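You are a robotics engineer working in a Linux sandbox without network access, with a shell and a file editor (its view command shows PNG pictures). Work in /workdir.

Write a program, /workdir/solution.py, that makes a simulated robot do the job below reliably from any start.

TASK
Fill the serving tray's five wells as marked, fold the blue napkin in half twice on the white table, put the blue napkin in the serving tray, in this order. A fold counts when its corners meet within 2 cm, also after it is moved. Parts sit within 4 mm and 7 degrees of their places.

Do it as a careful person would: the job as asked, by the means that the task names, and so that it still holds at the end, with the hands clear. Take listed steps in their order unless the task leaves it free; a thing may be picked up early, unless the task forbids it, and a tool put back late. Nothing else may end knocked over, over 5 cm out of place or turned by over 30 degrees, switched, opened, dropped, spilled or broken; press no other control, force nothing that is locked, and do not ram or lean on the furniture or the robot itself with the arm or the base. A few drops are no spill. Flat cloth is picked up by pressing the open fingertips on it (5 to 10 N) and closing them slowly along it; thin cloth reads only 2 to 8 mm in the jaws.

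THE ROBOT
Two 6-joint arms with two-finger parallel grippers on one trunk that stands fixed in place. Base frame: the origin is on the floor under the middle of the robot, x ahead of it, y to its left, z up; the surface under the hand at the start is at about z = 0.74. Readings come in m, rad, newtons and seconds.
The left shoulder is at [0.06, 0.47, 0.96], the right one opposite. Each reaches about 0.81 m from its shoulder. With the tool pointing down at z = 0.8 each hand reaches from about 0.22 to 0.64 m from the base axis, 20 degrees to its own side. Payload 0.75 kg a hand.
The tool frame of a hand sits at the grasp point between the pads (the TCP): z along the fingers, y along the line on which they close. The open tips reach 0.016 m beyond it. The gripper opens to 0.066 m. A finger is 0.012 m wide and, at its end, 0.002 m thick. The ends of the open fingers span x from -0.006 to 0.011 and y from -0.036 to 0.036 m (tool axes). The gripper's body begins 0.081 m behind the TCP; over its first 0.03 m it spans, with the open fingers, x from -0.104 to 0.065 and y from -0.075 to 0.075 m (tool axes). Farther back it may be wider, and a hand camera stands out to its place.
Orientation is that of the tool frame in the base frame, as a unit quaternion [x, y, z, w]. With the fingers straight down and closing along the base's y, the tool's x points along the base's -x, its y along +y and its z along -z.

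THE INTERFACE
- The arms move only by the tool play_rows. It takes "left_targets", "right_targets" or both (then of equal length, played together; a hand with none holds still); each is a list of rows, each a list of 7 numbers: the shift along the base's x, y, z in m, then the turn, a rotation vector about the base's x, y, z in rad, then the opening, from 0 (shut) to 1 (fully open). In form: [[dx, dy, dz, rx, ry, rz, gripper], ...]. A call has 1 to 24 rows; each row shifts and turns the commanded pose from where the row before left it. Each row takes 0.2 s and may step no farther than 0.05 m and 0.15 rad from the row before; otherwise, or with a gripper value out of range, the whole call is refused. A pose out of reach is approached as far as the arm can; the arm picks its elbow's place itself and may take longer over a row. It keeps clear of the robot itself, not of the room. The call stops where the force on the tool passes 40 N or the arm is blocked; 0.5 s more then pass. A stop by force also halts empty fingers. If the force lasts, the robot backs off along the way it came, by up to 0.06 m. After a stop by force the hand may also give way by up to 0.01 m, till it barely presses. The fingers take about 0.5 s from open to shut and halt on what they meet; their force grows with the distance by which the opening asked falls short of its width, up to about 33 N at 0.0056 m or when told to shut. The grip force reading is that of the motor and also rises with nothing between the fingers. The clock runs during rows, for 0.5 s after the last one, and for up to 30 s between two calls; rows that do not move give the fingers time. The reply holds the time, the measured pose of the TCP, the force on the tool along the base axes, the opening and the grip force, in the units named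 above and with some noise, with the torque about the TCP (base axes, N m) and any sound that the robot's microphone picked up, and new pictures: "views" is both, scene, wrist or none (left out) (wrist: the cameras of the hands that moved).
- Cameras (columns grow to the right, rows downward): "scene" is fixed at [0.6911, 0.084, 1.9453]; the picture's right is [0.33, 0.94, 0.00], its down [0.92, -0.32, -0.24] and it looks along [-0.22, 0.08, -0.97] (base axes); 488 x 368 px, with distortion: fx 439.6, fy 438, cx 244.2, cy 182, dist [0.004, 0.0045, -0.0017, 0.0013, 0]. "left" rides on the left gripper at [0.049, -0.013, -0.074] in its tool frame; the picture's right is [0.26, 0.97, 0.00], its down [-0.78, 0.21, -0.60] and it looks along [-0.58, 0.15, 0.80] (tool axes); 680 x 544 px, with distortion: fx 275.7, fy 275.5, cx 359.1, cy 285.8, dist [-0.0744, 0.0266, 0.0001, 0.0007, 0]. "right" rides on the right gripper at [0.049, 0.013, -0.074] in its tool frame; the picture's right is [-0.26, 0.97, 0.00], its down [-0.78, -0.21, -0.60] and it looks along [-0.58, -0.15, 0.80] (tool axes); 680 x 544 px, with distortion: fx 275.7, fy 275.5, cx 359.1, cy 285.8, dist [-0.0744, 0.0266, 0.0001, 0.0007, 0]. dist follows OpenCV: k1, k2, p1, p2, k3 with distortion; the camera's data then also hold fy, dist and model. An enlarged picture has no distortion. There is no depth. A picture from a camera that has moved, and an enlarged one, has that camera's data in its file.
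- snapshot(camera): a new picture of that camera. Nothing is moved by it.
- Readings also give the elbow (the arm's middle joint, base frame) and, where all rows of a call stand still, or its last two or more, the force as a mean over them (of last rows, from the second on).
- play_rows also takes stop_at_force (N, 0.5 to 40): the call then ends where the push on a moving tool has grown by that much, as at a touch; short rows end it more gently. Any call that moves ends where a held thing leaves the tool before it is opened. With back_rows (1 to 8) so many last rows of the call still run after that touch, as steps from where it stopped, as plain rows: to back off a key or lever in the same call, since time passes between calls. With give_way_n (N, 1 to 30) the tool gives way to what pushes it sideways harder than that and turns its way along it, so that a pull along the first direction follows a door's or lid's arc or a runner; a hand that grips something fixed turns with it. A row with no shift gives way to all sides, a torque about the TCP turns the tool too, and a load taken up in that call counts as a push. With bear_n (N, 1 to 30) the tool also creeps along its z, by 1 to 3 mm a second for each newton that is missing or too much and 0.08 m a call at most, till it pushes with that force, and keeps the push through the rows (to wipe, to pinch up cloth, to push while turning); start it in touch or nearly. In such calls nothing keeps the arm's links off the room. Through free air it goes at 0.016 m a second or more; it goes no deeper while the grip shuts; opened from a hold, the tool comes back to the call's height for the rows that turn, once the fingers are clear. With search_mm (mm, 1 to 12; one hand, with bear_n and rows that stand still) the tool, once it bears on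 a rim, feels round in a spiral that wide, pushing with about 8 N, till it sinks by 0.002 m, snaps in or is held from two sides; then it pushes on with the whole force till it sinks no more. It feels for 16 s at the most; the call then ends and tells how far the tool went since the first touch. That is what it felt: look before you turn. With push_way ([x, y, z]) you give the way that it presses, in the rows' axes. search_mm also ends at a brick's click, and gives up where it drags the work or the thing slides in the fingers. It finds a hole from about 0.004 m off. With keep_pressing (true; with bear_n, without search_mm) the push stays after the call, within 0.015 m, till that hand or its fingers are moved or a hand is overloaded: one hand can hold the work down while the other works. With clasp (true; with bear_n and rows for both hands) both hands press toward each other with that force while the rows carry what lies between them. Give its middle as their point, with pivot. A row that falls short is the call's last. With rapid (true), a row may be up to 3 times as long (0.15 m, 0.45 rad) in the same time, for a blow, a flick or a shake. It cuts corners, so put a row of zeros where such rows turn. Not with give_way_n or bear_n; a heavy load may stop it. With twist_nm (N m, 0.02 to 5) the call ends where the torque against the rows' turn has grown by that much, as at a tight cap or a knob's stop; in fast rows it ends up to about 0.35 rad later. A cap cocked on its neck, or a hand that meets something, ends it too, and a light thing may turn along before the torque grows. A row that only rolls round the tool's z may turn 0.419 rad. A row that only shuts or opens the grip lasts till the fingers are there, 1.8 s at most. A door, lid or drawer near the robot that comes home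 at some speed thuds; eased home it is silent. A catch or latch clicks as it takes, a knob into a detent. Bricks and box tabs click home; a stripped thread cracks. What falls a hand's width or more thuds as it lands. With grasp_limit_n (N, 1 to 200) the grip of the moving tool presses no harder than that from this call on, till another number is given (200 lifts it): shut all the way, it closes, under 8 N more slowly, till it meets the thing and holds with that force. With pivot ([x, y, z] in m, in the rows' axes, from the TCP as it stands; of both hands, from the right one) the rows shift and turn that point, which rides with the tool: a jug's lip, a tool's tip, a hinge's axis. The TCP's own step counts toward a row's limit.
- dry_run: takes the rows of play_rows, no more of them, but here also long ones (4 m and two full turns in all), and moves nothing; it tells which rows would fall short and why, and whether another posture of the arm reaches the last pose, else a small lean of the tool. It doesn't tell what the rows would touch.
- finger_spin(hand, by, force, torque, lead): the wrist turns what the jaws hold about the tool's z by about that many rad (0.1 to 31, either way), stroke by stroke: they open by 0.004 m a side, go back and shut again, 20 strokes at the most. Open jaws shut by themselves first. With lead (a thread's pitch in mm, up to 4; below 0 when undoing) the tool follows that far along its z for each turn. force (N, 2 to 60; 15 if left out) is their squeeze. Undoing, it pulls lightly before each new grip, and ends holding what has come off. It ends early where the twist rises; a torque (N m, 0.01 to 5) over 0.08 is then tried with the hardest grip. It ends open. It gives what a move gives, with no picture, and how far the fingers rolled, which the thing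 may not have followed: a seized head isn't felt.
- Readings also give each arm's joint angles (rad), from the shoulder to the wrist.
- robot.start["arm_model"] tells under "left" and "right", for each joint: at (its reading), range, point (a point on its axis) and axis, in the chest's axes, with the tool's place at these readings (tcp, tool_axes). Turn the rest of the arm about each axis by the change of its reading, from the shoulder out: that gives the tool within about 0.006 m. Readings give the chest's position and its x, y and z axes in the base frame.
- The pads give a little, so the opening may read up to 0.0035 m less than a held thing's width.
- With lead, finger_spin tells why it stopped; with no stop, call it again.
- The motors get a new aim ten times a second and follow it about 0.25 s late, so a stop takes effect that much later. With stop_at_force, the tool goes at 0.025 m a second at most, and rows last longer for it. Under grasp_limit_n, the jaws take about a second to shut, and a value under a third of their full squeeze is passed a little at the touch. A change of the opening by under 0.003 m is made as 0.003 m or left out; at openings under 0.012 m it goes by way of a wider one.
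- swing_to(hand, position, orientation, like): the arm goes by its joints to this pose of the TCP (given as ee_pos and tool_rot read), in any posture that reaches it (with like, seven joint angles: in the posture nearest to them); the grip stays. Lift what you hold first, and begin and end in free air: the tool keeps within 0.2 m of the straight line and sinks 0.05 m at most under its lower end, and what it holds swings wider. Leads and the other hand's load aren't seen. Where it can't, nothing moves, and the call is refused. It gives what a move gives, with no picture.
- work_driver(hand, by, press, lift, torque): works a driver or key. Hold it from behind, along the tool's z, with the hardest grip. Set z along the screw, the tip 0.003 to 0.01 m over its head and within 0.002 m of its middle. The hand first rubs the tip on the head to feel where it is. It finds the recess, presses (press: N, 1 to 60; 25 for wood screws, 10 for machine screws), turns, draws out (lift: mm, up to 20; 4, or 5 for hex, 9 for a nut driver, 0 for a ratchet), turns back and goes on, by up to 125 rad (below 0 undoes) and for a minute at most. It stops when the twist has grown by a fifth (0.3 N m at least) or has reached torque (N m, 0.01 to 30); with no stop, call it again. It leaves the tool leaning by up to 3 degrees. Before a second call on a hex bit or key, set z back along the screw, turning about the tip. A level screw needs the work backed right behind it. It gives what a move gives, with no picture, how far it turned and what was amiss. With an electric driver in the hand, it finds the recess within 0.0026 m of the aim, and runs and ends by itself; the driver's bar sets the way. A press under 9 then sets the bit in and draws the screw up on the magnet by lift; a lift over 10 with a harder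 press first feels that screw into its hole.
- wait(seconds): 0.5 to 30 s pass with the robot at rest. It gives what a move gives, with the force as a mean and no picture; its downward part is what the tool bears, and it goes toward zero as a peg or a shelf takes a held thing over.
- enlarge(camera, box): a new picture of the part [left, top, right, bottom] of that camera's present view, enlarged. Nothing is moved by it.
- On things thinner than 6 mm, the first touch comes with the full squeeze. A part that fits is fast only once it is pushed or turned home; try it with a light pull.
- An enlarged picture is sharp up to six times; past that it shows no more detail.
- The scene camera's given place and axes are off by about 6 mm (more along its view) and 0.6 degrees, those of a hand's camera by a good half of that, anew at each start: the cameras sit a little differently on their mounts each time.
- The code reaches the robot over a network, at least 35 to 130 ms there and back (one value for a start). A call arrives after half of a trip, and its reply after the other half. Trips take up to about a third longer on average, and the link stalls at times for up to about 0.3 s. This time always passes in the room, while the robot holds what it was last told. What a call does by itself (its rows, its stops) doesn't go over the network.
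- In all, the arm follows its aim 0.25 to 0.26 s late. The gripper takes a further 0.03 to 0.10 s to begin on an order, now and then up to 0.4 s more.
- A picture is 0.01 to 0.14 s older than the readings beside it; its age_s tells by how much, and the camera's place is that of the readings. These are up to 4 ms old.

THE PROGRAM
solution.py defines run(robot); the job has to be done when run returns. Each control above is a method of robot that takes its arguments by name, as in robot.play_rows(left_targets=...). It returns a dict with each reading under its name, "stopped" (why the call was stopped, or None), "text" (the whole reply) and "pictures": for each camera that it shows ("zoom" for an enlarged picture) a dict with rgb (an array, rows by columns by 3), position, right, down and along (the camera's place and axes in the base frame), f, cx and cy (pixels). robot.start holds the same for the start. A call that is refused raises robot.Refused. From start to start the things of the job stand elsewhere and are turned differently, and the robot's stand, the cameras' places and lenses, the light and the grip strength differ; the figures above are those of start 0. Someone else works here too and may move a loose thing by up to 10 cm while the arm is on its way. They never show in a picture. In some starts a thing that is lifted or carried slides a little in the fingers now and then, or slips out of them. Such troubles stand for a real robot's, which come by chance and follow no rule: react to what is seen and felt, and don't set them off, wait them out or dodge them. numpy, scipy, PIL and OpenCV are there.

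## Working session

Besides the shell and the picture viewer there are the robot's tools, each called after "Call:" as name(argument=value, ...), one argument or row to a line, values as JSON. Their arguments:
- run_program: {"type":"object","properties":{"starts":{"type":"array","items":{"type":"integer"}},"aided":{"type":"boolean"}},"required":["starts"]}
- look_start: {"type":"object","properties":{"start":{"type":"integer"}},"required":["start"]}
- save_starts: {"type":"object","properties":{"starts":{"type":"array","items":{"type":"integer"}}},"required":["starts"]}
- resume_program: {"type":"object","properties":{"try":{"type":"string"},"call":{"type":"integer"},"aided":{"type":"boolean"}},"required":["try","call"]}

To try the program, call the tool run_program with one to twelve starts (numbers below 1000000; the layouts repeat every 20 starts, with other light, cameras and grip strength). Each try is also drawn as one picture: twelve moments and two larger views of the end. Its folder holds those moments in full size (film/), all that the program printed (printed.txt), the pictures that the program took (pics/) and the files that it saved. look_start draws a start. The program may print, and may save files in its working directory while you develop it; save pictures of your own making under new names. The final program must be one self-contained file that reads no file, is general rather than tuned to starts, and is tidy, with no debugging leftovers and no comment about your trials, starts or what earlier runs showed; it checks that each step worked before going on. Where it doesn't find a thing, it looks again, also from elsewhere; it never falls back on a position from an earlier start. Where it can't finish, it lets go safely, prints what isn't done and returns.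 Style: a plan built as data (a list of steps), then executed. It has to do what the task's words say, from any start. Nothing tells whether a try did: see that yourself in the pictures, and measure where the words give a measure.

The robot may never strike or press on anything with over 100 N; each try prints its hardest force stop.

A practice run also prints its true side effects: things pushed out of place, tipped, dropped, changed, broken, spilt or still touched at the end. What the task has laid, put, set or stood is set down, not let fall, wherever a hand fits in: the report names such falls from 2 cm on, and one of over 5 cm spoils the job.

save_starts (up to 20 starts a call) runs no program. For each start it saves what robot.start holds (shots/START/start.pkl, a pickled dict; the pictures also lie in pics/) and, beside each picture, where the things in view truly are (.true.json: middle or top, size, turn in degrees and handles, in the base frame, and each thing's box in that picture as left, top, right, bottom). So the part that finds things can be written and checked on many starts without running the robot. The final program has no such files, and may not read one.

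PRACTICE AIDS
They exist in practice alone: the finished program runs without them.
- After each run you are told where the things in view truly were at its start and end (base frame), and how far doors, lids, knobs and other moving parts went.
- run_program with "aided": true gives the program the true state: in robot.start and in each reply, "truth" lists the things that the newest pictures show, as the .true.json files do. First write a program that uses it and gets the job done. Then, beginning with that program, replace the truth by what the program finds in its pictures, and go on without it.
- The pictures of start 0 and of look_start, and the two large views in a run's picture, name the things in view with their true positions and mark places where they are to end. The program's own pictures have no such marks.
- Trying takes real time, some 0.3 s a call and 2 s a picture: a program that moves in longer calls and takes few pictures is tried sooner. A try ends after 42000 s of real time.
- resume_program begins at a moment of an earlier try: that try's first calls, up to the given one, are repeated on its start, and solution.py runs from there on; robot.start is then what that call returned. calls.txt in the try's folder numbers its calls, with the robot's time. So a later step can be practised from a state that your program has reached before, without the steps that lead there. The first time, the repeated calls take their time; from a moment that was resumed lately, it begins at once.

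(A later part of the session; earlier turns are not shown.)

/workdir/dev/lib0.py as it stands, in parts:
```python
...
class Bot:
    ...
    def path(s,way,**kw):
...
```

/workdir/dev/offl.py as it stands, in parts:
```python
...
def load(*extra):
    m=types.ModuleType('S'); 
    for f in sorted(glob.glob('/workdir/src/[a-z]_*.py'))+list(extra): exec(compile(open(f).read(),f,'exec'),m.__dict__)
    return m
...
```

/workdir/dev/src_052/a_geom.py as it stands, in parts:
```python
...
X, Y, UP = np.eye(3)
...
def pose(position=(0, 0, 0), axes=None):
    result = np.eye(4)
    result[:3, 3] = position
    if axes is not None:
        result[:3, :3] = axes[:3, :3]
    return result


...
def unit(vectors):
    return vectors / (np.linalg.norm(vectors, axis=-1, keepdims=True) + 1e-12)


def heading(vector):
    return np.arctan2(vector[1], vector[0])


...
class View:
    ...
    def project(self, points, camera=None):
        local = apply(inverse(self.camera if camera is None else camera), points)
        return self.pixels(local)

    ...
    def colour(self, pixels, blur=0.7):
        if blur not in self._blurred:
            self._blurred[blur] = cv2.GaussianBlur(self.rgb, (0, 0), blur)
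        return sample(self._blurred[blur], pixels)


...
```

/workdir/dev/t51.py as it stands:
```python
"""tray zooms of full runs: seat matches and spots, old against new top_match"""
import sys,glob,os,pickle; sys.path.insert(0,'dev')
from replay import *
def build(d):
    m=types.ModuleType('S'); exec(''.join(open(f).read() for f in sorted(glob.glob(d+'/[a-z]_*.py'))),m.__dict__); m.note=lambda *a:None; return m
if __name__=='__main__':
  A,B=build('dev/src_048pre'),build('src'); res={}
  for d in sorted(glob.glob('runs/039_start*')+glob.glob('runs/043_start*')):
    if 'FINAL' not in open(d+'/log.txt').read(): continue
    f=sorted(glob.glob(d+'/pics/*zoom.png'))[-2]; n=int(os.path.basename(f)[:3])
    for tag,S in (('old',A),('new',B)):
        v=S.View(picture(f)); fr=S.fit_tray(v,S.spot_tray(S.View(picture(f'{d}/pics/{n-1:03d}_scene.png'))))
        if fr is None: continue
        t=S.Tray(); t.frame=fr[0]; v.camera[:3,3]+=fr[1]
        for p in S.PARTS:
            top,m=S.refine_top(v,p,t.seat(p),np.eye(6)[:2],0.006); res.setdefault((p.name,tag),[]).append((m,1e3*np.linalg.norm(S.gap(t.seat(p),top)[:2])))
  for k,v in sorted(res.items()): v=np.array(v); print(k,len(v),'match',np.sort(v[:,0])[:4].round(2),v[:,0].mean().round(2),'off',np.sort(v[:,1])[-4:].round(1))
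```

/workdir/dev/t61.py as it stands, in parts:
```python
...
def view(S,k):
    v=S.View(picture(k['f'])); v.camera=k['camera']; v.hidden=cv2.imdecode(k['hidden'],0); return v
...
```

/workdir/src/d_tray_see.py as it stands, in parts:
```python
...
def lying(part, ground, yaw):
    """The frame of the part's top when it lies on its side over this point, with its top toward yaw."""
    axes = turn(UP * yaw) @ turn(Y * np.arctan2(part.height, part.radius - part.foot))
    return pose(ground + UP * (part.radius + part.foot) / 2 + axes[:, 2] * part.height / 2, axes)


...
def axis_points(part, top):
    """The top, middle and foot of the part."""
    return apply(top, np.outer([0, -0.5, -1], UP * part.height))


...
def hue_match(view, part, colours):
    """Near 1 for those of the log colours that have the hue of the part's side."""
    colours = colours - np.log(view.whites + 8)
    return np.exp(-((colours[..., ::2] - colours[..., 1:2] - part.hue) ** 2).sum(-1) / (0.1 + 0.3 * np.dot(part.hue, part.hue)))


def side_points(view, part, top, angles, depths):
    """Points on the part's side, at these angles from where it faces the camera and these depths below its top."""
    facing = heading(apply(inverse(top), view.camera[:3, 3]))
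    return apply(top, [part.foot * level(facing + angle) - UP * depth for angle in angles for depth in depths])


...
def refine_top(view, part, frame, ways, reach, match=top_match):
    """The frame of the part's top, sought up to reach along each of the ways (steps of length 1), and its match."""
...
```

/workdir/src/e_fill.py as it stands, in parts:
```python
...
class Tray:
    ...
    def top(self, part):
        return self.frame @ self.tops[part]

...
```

View /workdir/dev/t.png

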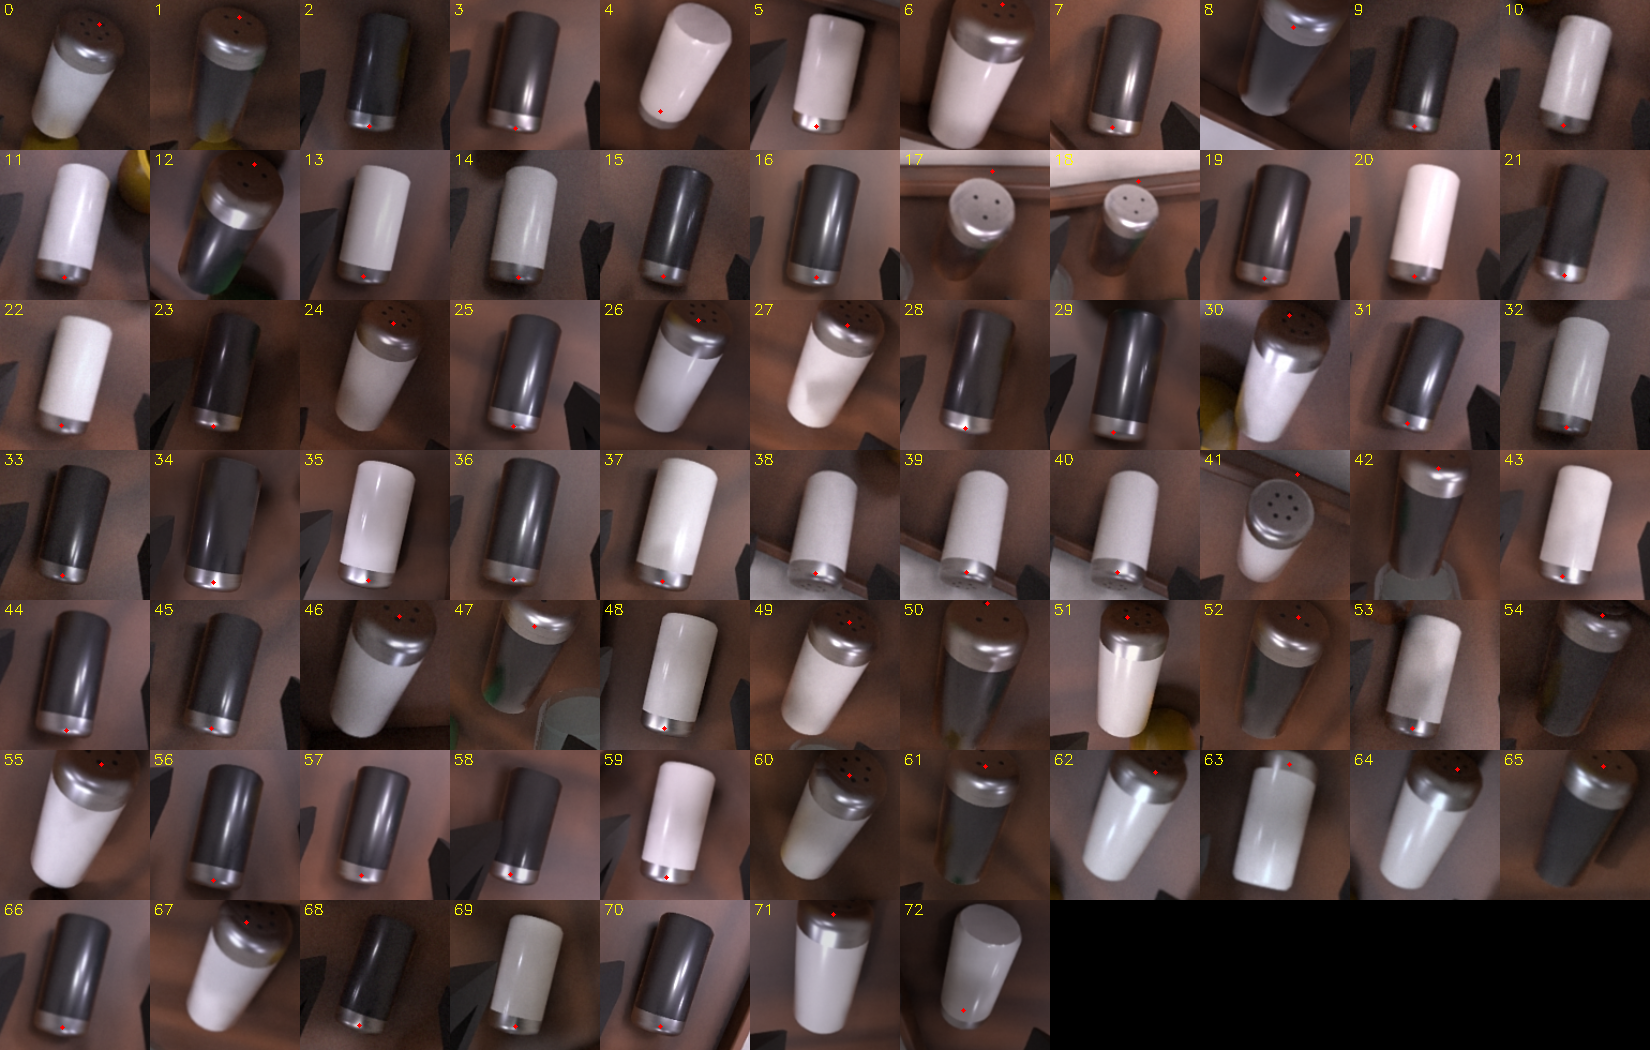

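```bash
cd /workdir && cat > dev/t73.py <<'E'
"""features for the choice of a lying shaker's ends, from perturbed guesses"""
import sys; sys.path.insert(0,'/workdir/dev')
from t61 import *
S=build('/workdir/src'); K=pickle.load(open('dev/t72.pkl','rb')); UP=S.UP; out=[]; half=int(sys.argv[1])
for i,k in enumerate(K):
    if i%2!=half or i in (17,18,41): continue
    p=next(p for p in S.PARTS if p.name==k['part']); v=view(S,k); e=S.axis_points(p,k['top'])
    good=S.lying(p,np.r_[e[1,:2],e[:,2].min()-p.foot],S.heading(k['label'])); good,m=S.refine_top(v,p,good,S.ROLLING_WAYS,0.015,S.side_match); good,_=S.refine_top(v,p,good,S.ROLLING_WAYS,0.003,S.outline_match)
    e=S.axis_points(p,good); ax=good[:3,2]
    for sh in (-0.014,-0.005,0.008,None):
        mid=e[1]+ax*sh if sh else S.axis_points(p,k['top'])[1]; row=[]
        for yaw in (0,np.pi):
            g=S.lying(p,np.r_[mid[:2],e[:,2].min()-p.foot],S.heading(ax)+yaw)
            g,m=S.refine_top(v,p,g,S.ROLLING_WAYS,0.01,S.side_match); f,fit=S.refine_top(v,p,g,S.ROLLING_WAYS,0.003,S.outline_match)
            row.append((g,m,f,fit))
        out.append((i,sh,good,row))
pickle.dump(out,open(f'dev/t73_{half}.pkl','wb'))
E
time (OMP_NUM_THREADS=1 python3 dev/t73.py 0 & OMP_NUM_THREADS=1 python3 dev/t73.py 1; wait)
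cat > dev/t74.py <<'E'
import sys; sys.path.insert(0,'/workdir/dev')
from t61 import *
S=build('/workdir/src'); K=pickle.load(open('dev/t72.pkl','rb')); UP=S.UP
D=sum((pickle.load(open(f'dev/t73_{h}.pkl','rb')) for h in (0,1)),[]); Vs={}
def band(v,p,top,depths=(0.0035,0.006,0.013,0.016),hue=True):
    pts=S.side_points(v,p,top,np.linspace(-0.9,0.9,7),depths); c=np.log(v.colour(v.project(pts))+8).reshape(7,2,2,3).mean(2)
    return np.median(abs(c[:,0,1]-c[:,1,1])*(S.hue_match(v,p,c).prod(1) if hue else 1))
def scan(v,p,top,r):
    return max(band(v,p,top@S.pose(UP*s)) for s in np.arange(-r,r+1e-6,0.002))
F={'old':lambda v,p,g,m,f,fit:band(v,p,g,hue=False)+band(v,p,f,hue=False),
   'hue':lambda v,p,g,m,f,fit:band(v,p,g)+band(v,p,f),
   'scan4':lambda v,p,g,m,f,fit:2*scan(v,p,f,0.004),
   'scan8':lambda v,p,g,m,f,fit:2*scan(v,p,f,0.008),
   'match':lambda v,p,g,m,f,fit:m,'fit':lambda v,p,g,m,f,fit:fit}
R={n:[] for n in F}; tags=[]
for i,sh,good,row in D:
    k=K[i]; p=next(p for p in S.PARTS if p.name==k['part']); v=Vs.get(i) or Vs.setdefault(i,view(S,k))
    tags.append((i,sh,round(float(S.unit(v.camera[:3,3]-S.axis_points(p,good)[1])@good[:3,2]),2)))
    for n,fn in F.items(): R[n].append([fn(v,p,*r) for r in row])
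pickle.dump((tags,R),open('dev/t74.pkl','wb'))
for n in R:
    a=np.array(R[n]); d=a[:,0]-a[:,1]; o=np.argsort(d)
    print(n,'wrong',(d<0).sum(),'of',len(d),'median',np.median(a,0).round(2),[(tags[j][0],tags[j][1],a[j].round(2).tolist()) for j in o[:9]])
E
OMP_NUM_THREADS=1 python3 dev/t74.py
```

```text
old wrong 33 of 280 median [1.1 0.2] [(71, -0.014, [0.699999988079071, 1.9600000381469727]), (8, -0.005, [0.17000000178813934, 1.4299999475479126]), (8, -0.014, [0.23999999463558197, 1.4299999475479126]), (71, None, [0.8100000023841858, 1.9600000381469727]), (71, -0.005, [0.8100000023841858, 1.9600000381469727]), (51, -0.014, [0.6200000047683716, 1.4600000381469727]), (51, None, [0.6499999761581421, 1.4800000190734863]), (62, None, [0.6100000143051147, 1.3600000143051147]), (62, 0.008, [0.6000000238418579, 1.2999999523162842])]
hue wrong 24 of 280 median [0.9 0.1] [(62, None, [0.53, 1.17]), (62, 0.008, [0.52, 1.12]), (46, -0.014, [0.14, 0.69]), (14, -0.014, [0.93, 1.48]), (71, -0.014, [0.67, 1.21]), (71, None, [0.8, 1.21]), (71, -0.005, [0.8, 1.21]), (62, -0.014, [0.76, 1.17]), (42, None, [0.1, 0.48])]
scan4 wrong 39 of 280 median [1.2 0.4] [(46, -0.014, [0.24, 1.79]), (6, -0.014, [0.29, 1.33]), (46, -0.005, [0.78, 1.76]), (5, -0.014, [0.9, 1.52]), (5, 0.008, [0.85, 1.37]), (6, -0.005, [0.96, 1.36]), (5, None, [0.91, 1.3]), (6, None, [0.96, 1.33]), (42, -0.014, [0.07, 0.43])]
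scan8 wrong 85 of 280 median [1.2 0.9] [(46, -0.014, [0.24, 1.79]), (5, -0.005, [1.03, 2.37]), (5, None, [1.11, 2.34]), (5, 0.008, [1.1, 2.32]), (5, -0.014, [1.15, 2.34]), (46, None, [0.81, 1.83]), (38, 0.008, [0.79, 1.8]), (46, -0.005, [0.81, 1.76]), (38, -0.014, [0.83, 1.77])]
match wrong 56 of 280 median [0.7 0.6] [(6, -0.014, [0.48, 0.86]), (6, None, [0.69, 0.86]), (6, -0.005, [0.69, 0.86]), (42, -0.014, [0.48, 0.58]), (46, -0.014, [0.63, 0.73]), (42, None, [0.49, 0.58]), (5, -0.014, [0.77, 0.84]), (42, 0.008, [0.51, 0.58]), (42, -0.005, [0.52, 0.58])]
fit wrong 126 of 280 median [0.8 0.7] [(6, -0.014, [0.52, 0.71]), (47, None, [0.39, 0.49]), (12, 0.008, [0.61, 0.7]), (50, -0.005, [0.43, 0.51]), (50, None, [0.43, 0.51]), (8, 0.008, [0.49, 0.56]), (8, None, [0.49, 0.56]), (40, 0.008, [0.57, 0.62]), (40, None, [0.57, 0.62])]
real	1m11.730s
user	2m4.600s
sys	0m13.371s
```

```bash
cd /workdir && cat > dev/t74.py <<'E'
import sys; sys.path.insert(0,'/workdir/dev')
from t61 import *
S=build('/workdir/src'); K=pickle.load(open('dev/t72.pkl','rb')); UP=S.UP
D=sum((pickle.load(open(f'dev/t73_{h}.pkl','rb')) for h in (0,1)),[]); Vs={}
def cols(v,pts): return np.log(v.colour(v.project(pts))+8)
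def band(v,p,top,depths=(0.0035,0.006,0.013,0.016),hue=0,side=0,q=0.5):
    pts=S.side_points(v,p,top,np.linspace(-0.9,0.9,7),depths); c=cols(v,pts).reshape(7,2,2,3).mean(2)
    d=abs(c[:,0,1]-c[:,1,1])
    if hue: d=d*S.hue_match(v,p,c).prod(1)**hue
    if side:
        mid=pts.reshape(7,4,3)[3,:2].mean(0); lat=S.unit(np.cross(top[:3,2],v.camera[:3,3]-mid))
        o=cols(v,mid+np.outer([-1,1],lat)*(p.radius+0.004)); e=c[:,0,None]-o; e=np.linalg.norm(e-0.6*e.mean(-1,keepdims=True),axis=-1).min(1)
        d=np.minimum(d,side*e)
    return np.quantile(d,q)
def two(**o): return lambda v,p,g,m,f,fit:band(v,p,g,**o)+band(v,p,f,**o)
def body(v,p,top):
    pts=S.side_points(v,p,top,np.linspace(-0.9,0.9,7),np.linspace(0.013,0.05,8)); c=cols(v,pts).reshape(7,8,3)
    return -np.median(np.ptp(c[...,1],axis=1))
F={'old':two(),'hue':two(hue=1),'side1':two(side=1),'side2':two(side=2),'side2hue':two(side=2,hue=1),'side3hue':two(side=3,hue=1),'side1hue':two(side=1,hue=1),
   'body':lambda v,p,g,m,f,fit:body(v,p,g),'match':lambda v,p,g,m,f,fit:m,'fit':lambda v,p,g,m,f,fit:fit}
R={n:[] for n in F}; tags=[]
for i,sh,good,row in D:
    k=K[i]; p=next(p for p in S.PARTS if p.name==k['part']); v=Vs.get(i) or Vs.setdefault(i,view(S,k))
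    tags.append((i,sh,round(float(S.unit(v.camera[:3,3]-S.axis_points(p,good)[1])@good[:3,2]),2)))
    for n,fn in F.items(): R[n].append([float(fn(v,p,*r)) for r in row])
R={n:np.array(a) for n,a in R.items()}
for w in (0.5,1,2):
    R[f's2h+{w}m']=R['side2hue']+w*R['match']; R[f's1h+{w}m']=R['side1hue']+w*R['match']
for n,a in R.items():
    d=a[:,0]-a[:,1]; o=np.argsort(d)
    print(n,'wrong',(d<0).sum(),'median',np.median(a,0).round(2),' '.join(f"{tags[j][0]}/{tags[j][1]}:{a[j,0]:.2f}<{a[j,1]:.2f}" for j in o[:6]))
E
OMP_NUM_THREADS=1 python3 dev/t74.py
```

```text
old wrong 33 median [1.1 0.2] 71/-0.014:0.70<1.96 8/-0.005:0.17<1.43 8/-0.014:0.24<1.43 71/None:0.81<1.96 71/-0.005:0.81<1.96 51/-0.014:0.62<1.46
hue wrong 24 median [0.9 0.1] 62/None:0.53<1.17 62/0.008:0.52<1.12 46/-0.014:0.14<0.69 14/-0.014:0.93<1.48 71/-0.014:0.67<1.21 71/None:0.80<1.21
side1 wrong 17 median [0.5 0.1] 51/-0.005:0.22<0.81 51/None:0.21<0.78 51/-0.014:0.20<0.73 30/-0.014:0.19<0.59 30/-0.005:0.26<0.59 8/None:0.17<0.49
side2 wrong 21 median [0.8 0.2] 51/-0.014:0.36<1.40 51/None:0.39<1.40 51/-0.005:0.38<1.27 46/-0.014:0.15<0.67 8/0.008:0.17<0.50 8/None:0.17<0.49
side2hue wrong 15 median [0.7 0.1] 46/-0.014:0.14<0.67 51/-0.014:0.36<0.80 51/None:0.39<0.78 51/-0.005:0.38<0.70 8/0.008:0.17<0.45 8/None:0.17<0.44
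side3hue wrong 13 median [0.8 0.1] 46/-0.014:0.14<0.69 71/-0.014:0.36<0.73 71/-0.005:0.37<0.74 51/-0.014:0.45<0.80 51/None:0.48<0.78 8/0.008:0.17<0.45
side1hue wrong 14 median [0.5 0.1] 51/-0.014:0.20<0.73 51/None:0.21<0.72 51/-0.005:0.21<0.61 8/0.008:0.17<0.45 46/-0.014:0.14<0.42 8/None:0.17<0.44
body wrong 43 median [-0.2 -0.6] 46/-0.014:-2.16<-0.24 6/-0.014:-1.20<-0.34 26/-0.014:-1.21<-0.46 71/-0.014:-0.78<-0.05 27/-0.014:-0.91<-0.23 8/0.008:-1.21<-0.69
match wrong 56 median [0.7 0.6] 6/-0.014:0.48<0.86 6/None:0.69<0.86 6/-0.005:0.69<0.86 42/-0.014:0.48<0.58 46/-0.014:0.63<0.73 42/None:0.49<0.58
fit wrong 126 median [0.8 0.7] 6/-0.014:0.52<0.71 47/None:0.39<0.49 12/0.008:0.61<0.70 50/-0.005:0.43<0.51 50/None:0.43<0.51 8/0.008:0.49<0.56
s2h+0.5m wrong 16 median [1.1 0.4] 46/-0.014:0.46<1.03 51/-0.014:0.67<1.13 51/None:0.71<1.11 6/-0.014:0.35<0.73 51/-0.005:0.70<1.03 8/0.008:0.45<0.74
s1h+0.5m wrong 17 median [0.8 0.4] 51/-0.014:0.52<1.06 51/None:0.53<1.05 51/-0.005:0.53<0.94 6/-0.014:0.35<0.68 46/-0.014:0.46<0.78 8/0.008:0.45<0.74
s2h+1m wrong 16 median [1.5 0.8] 46/-0.014:0.77<1.39 6/-0.014:0.59<1.16 51/-0.014:0.99<1.46 51/None:1.03<1.44 51/-0.005:1.02<1.36 8/0.008:0.74<1.02
s1h+1m wrong 20 median [1.2 0.8] 51/-0.014:0.84<1.39 51/None:0.85<1.38 6/-0.014:0.59<1.11 51/-0.005:0.85<1.27 46/-0.014:0.77<1.14 8/0.008:0.74<1.02
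s2h+2m wrong 18 median [2.2 1.4] 6/-0.014:1.07<2.01 46/-0.014:1.41<2.12 51/-0.014:1.63<2.13 51/None:1.67<2.11 51/-0.005:1.66<2.03 71/-0.005:1.65<1.95
s1h+2m wrong 20 median [2.  1.4] 6/-0.014:1.07<1.96 51/-0.014:1.47<2.06 51/None:1.49<2.04 46/-0.014:1.41<1.87 51/-0.005:1.50<1.93 8/0.008:1.30<1.59
```

```bash
cd /workdir && cat >> dev/t74.py <<'E'
print('side-on only'); sel=np.array([abs(t[2])<0.3 for t in tags]); print(sel.sum(), np.histogram([t[2] for t in tags],np.arange(-0.8,0.9,0.2))[0])
for n in ('old','hue','side3hue','s2h+1m'):
    a=R[n]; d=np.where(sel,a[:,0]-a[:,1],9); o=np.argsort(d)
    print(n,'wrong',(d<0).sum(),' '.join(f"{tags[j][0]}/{tags[j][1]}:{a[j,0]:.2f}|{a[j,1]:.2f}" for j in o[:8]))
E
OMP_NUM_THREADS=1 python3 dev/t74.py | tail -6; cat dev/e24.py; sed -n '/def leaning/,/^    def [a-z_]*(/p' src/b_arm.py | head -24
```

```text
side-on only
172 [  8   0   0  28 140   4   8  92]
old wrong 2 14/-0.014:1.07|1.54 66/-0.014:0.69|0.91 57/-0.014:0.90|0.82 63/-0.014:0.73|0.42 5/-0.014:0.53|0.21 63/-0.005:0.76|0.42 63/None:0.75|0.36 63/0.008:0.74|0.31
hue wrong 3 14/-0.014:0.93|1.48 66/-0.014:0.56|0.83 57/-0.014:0.70|0.75 5/-0.014:0.52|0.21 63/-0.014:0.71|0.38 63/-0.005:0.72|0.38 19/-0.014:0.51|0.12 16/-0.014:0.47|0.09
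side3hue wrong 0 66/-0.014:0.47|0.41 5/-0.014:0.35|0.21 5/0.008:0.37|0.19 5/None:0.37|0.18 5/-0.005:0.40|0.17 39/-0.014:0.33|0.09 39/None:0.33|0.09 39/0.008:0.34|0.09
s2h+1m wrong 0 5/-0.014:1.07|1.05 5/None:1.13|1.03 5/0.008:1.15|1.04 40/-0.014:0.98|0.84 39/-0.014:0.98|0.83 5/-0.005:1.19|1.02 66/-0.014:1.11|0.94 38/0.008:1.11|0.90
def knock(body, tray, part, rng):
    """test setup: lays the part down in a random direction"""
    arm = body.left
    pick, _ = choose_grips(arm, tray, part, [])
    held = take_part(body, tray, part, pick)
    if held is None: return say("KNOCK not taken")
    for _ in range(3000):
        spot = apply(tray.frame, BAY_MIDDLE + rng.uniform(-1, 1, 3) * [0.12, 0.095, 0]); yaw = rng.uniform(0, 2 * np.pi)
        a = inverse(held)[:3, 1]; h = held @ pose(axes=turn(UP * (heading(a) - np.pi / 2 + np.pi * rng.integers(2))))
        top = standing(part, spot + 0.003 * UP, yaw, np.arctan2(2 * part.foot, part.height) + 0.25); place = top @ inverse(h)
        end = lying(part, spot + level(yaw) * (part.height / 2 + part.foot), yaw)
        pts = apply(end, np.concatenate([part.radius * ring(12) - UP * d for d in (0, part.height)])); pts[:, 2] = 0.755
        if (tray.clearance(pts, part) > 0.005 if start_number() < 20 else -0.006 < beyond_bay(apply(inverse(tray.frame), pts)).max() < 0.012 and beyond_bay(apply(inverse(tray.frame), spot)) < -0.015 and min(np.linalg.norm((pts - tray.top(o)[:3, 3])[:, :2], axis=1).min() - o.radius for o in tray.tops if o != part) > 0.005) and unease(arm, tray, part, place, FULL_OPENING) < 3 and abs(arm.angles_for(place)[5] - arm.angles[5]) < 2.5: break
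    else: say("KNOCK no place"); return put_back(body, tray, part, held)
    try: body.travel({arm: carry_way(arm, tray, part, held, raised(place, 0.04)) + [place]}, step=0.03)
    except Trouble as t: say("KNOCK", t)
    body.grip({arm: FULL_OPENING}, rows=5); body.move({arm: raised(arm.tool, 0.07)}, step=0.02)
def ptruth(part):
    t = next(t for n, t in TRUTH.items() if part.name in n and "label" not in n and "well" not in n and "tilt" in t); return t["centre"], t["tilt"]
def trial(robot):
    if start_number() >= 60:
        drive(robot, lambda s: {}, lambda step: step.action not in (get_bearings, fill_well))
        return [say("RESULT", part.name, ptruth(part)) for part in PARTS]
    spy = Spy(robot); body, tray = Body(spy), Tray(); s = start_number(); rng = np.random.default_rng(s + 1000)
    pickle.dump(robot.start, open("start.pkl", "wb"))
    get_bearings(body, tray)
    for part in [(SALT, PEPPER, BUTTER), (PEPPER, SALT, GLASS), (PEPPER, DIP, SALT)][s % 3]:
        say("STEP", part.name, CALLS[0])
        if part in tray.seated: continue
        try:
            knock(body, tray, part, rng); get_bearings(body, tray); say("KNOCKED", part.name, CALLS[0], ptruth(part), part in tray.tops and (ints(apply(tray.top(part), -UP * part.height / 2)), bool(lies(tray.top(part)))))
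            if 20 <= s < 40 and part in tray.tops and lies(tray.top(part)): rake(body, tray, part); get_bearings(body, tray); say("RAKED", part.name, CALLS[0], ptruth(part))
            fill_well(body, tray, part); say("RESULT", part.name, ptruth(part))
        except Trouble as t: say("TROUBLE", t, ptruth(part))
    def leaning(self, tool, axis=None, spare=0.0):
        """This pose, leant about the fingertips (and about the axis, if given) just enough to be in reach."""
        tip = apply(tool, TIP)
        axis = np.cross(UP, level(self.bearing(tip))) if axis is None else axis
        options = [nudged(tool, np.r_[0, 0, 0, axis * angle * way], tip)
                   for angle in np.arange(0, 1.0, 0.01) for way in (1, -1)]
        fitting = [option for option in options if self.span(option) <= LONGEST_SPAN - spare]
        return fitting[0] if fitting else min(options, key=self.span)

    def effects(self, reading, angles):
```

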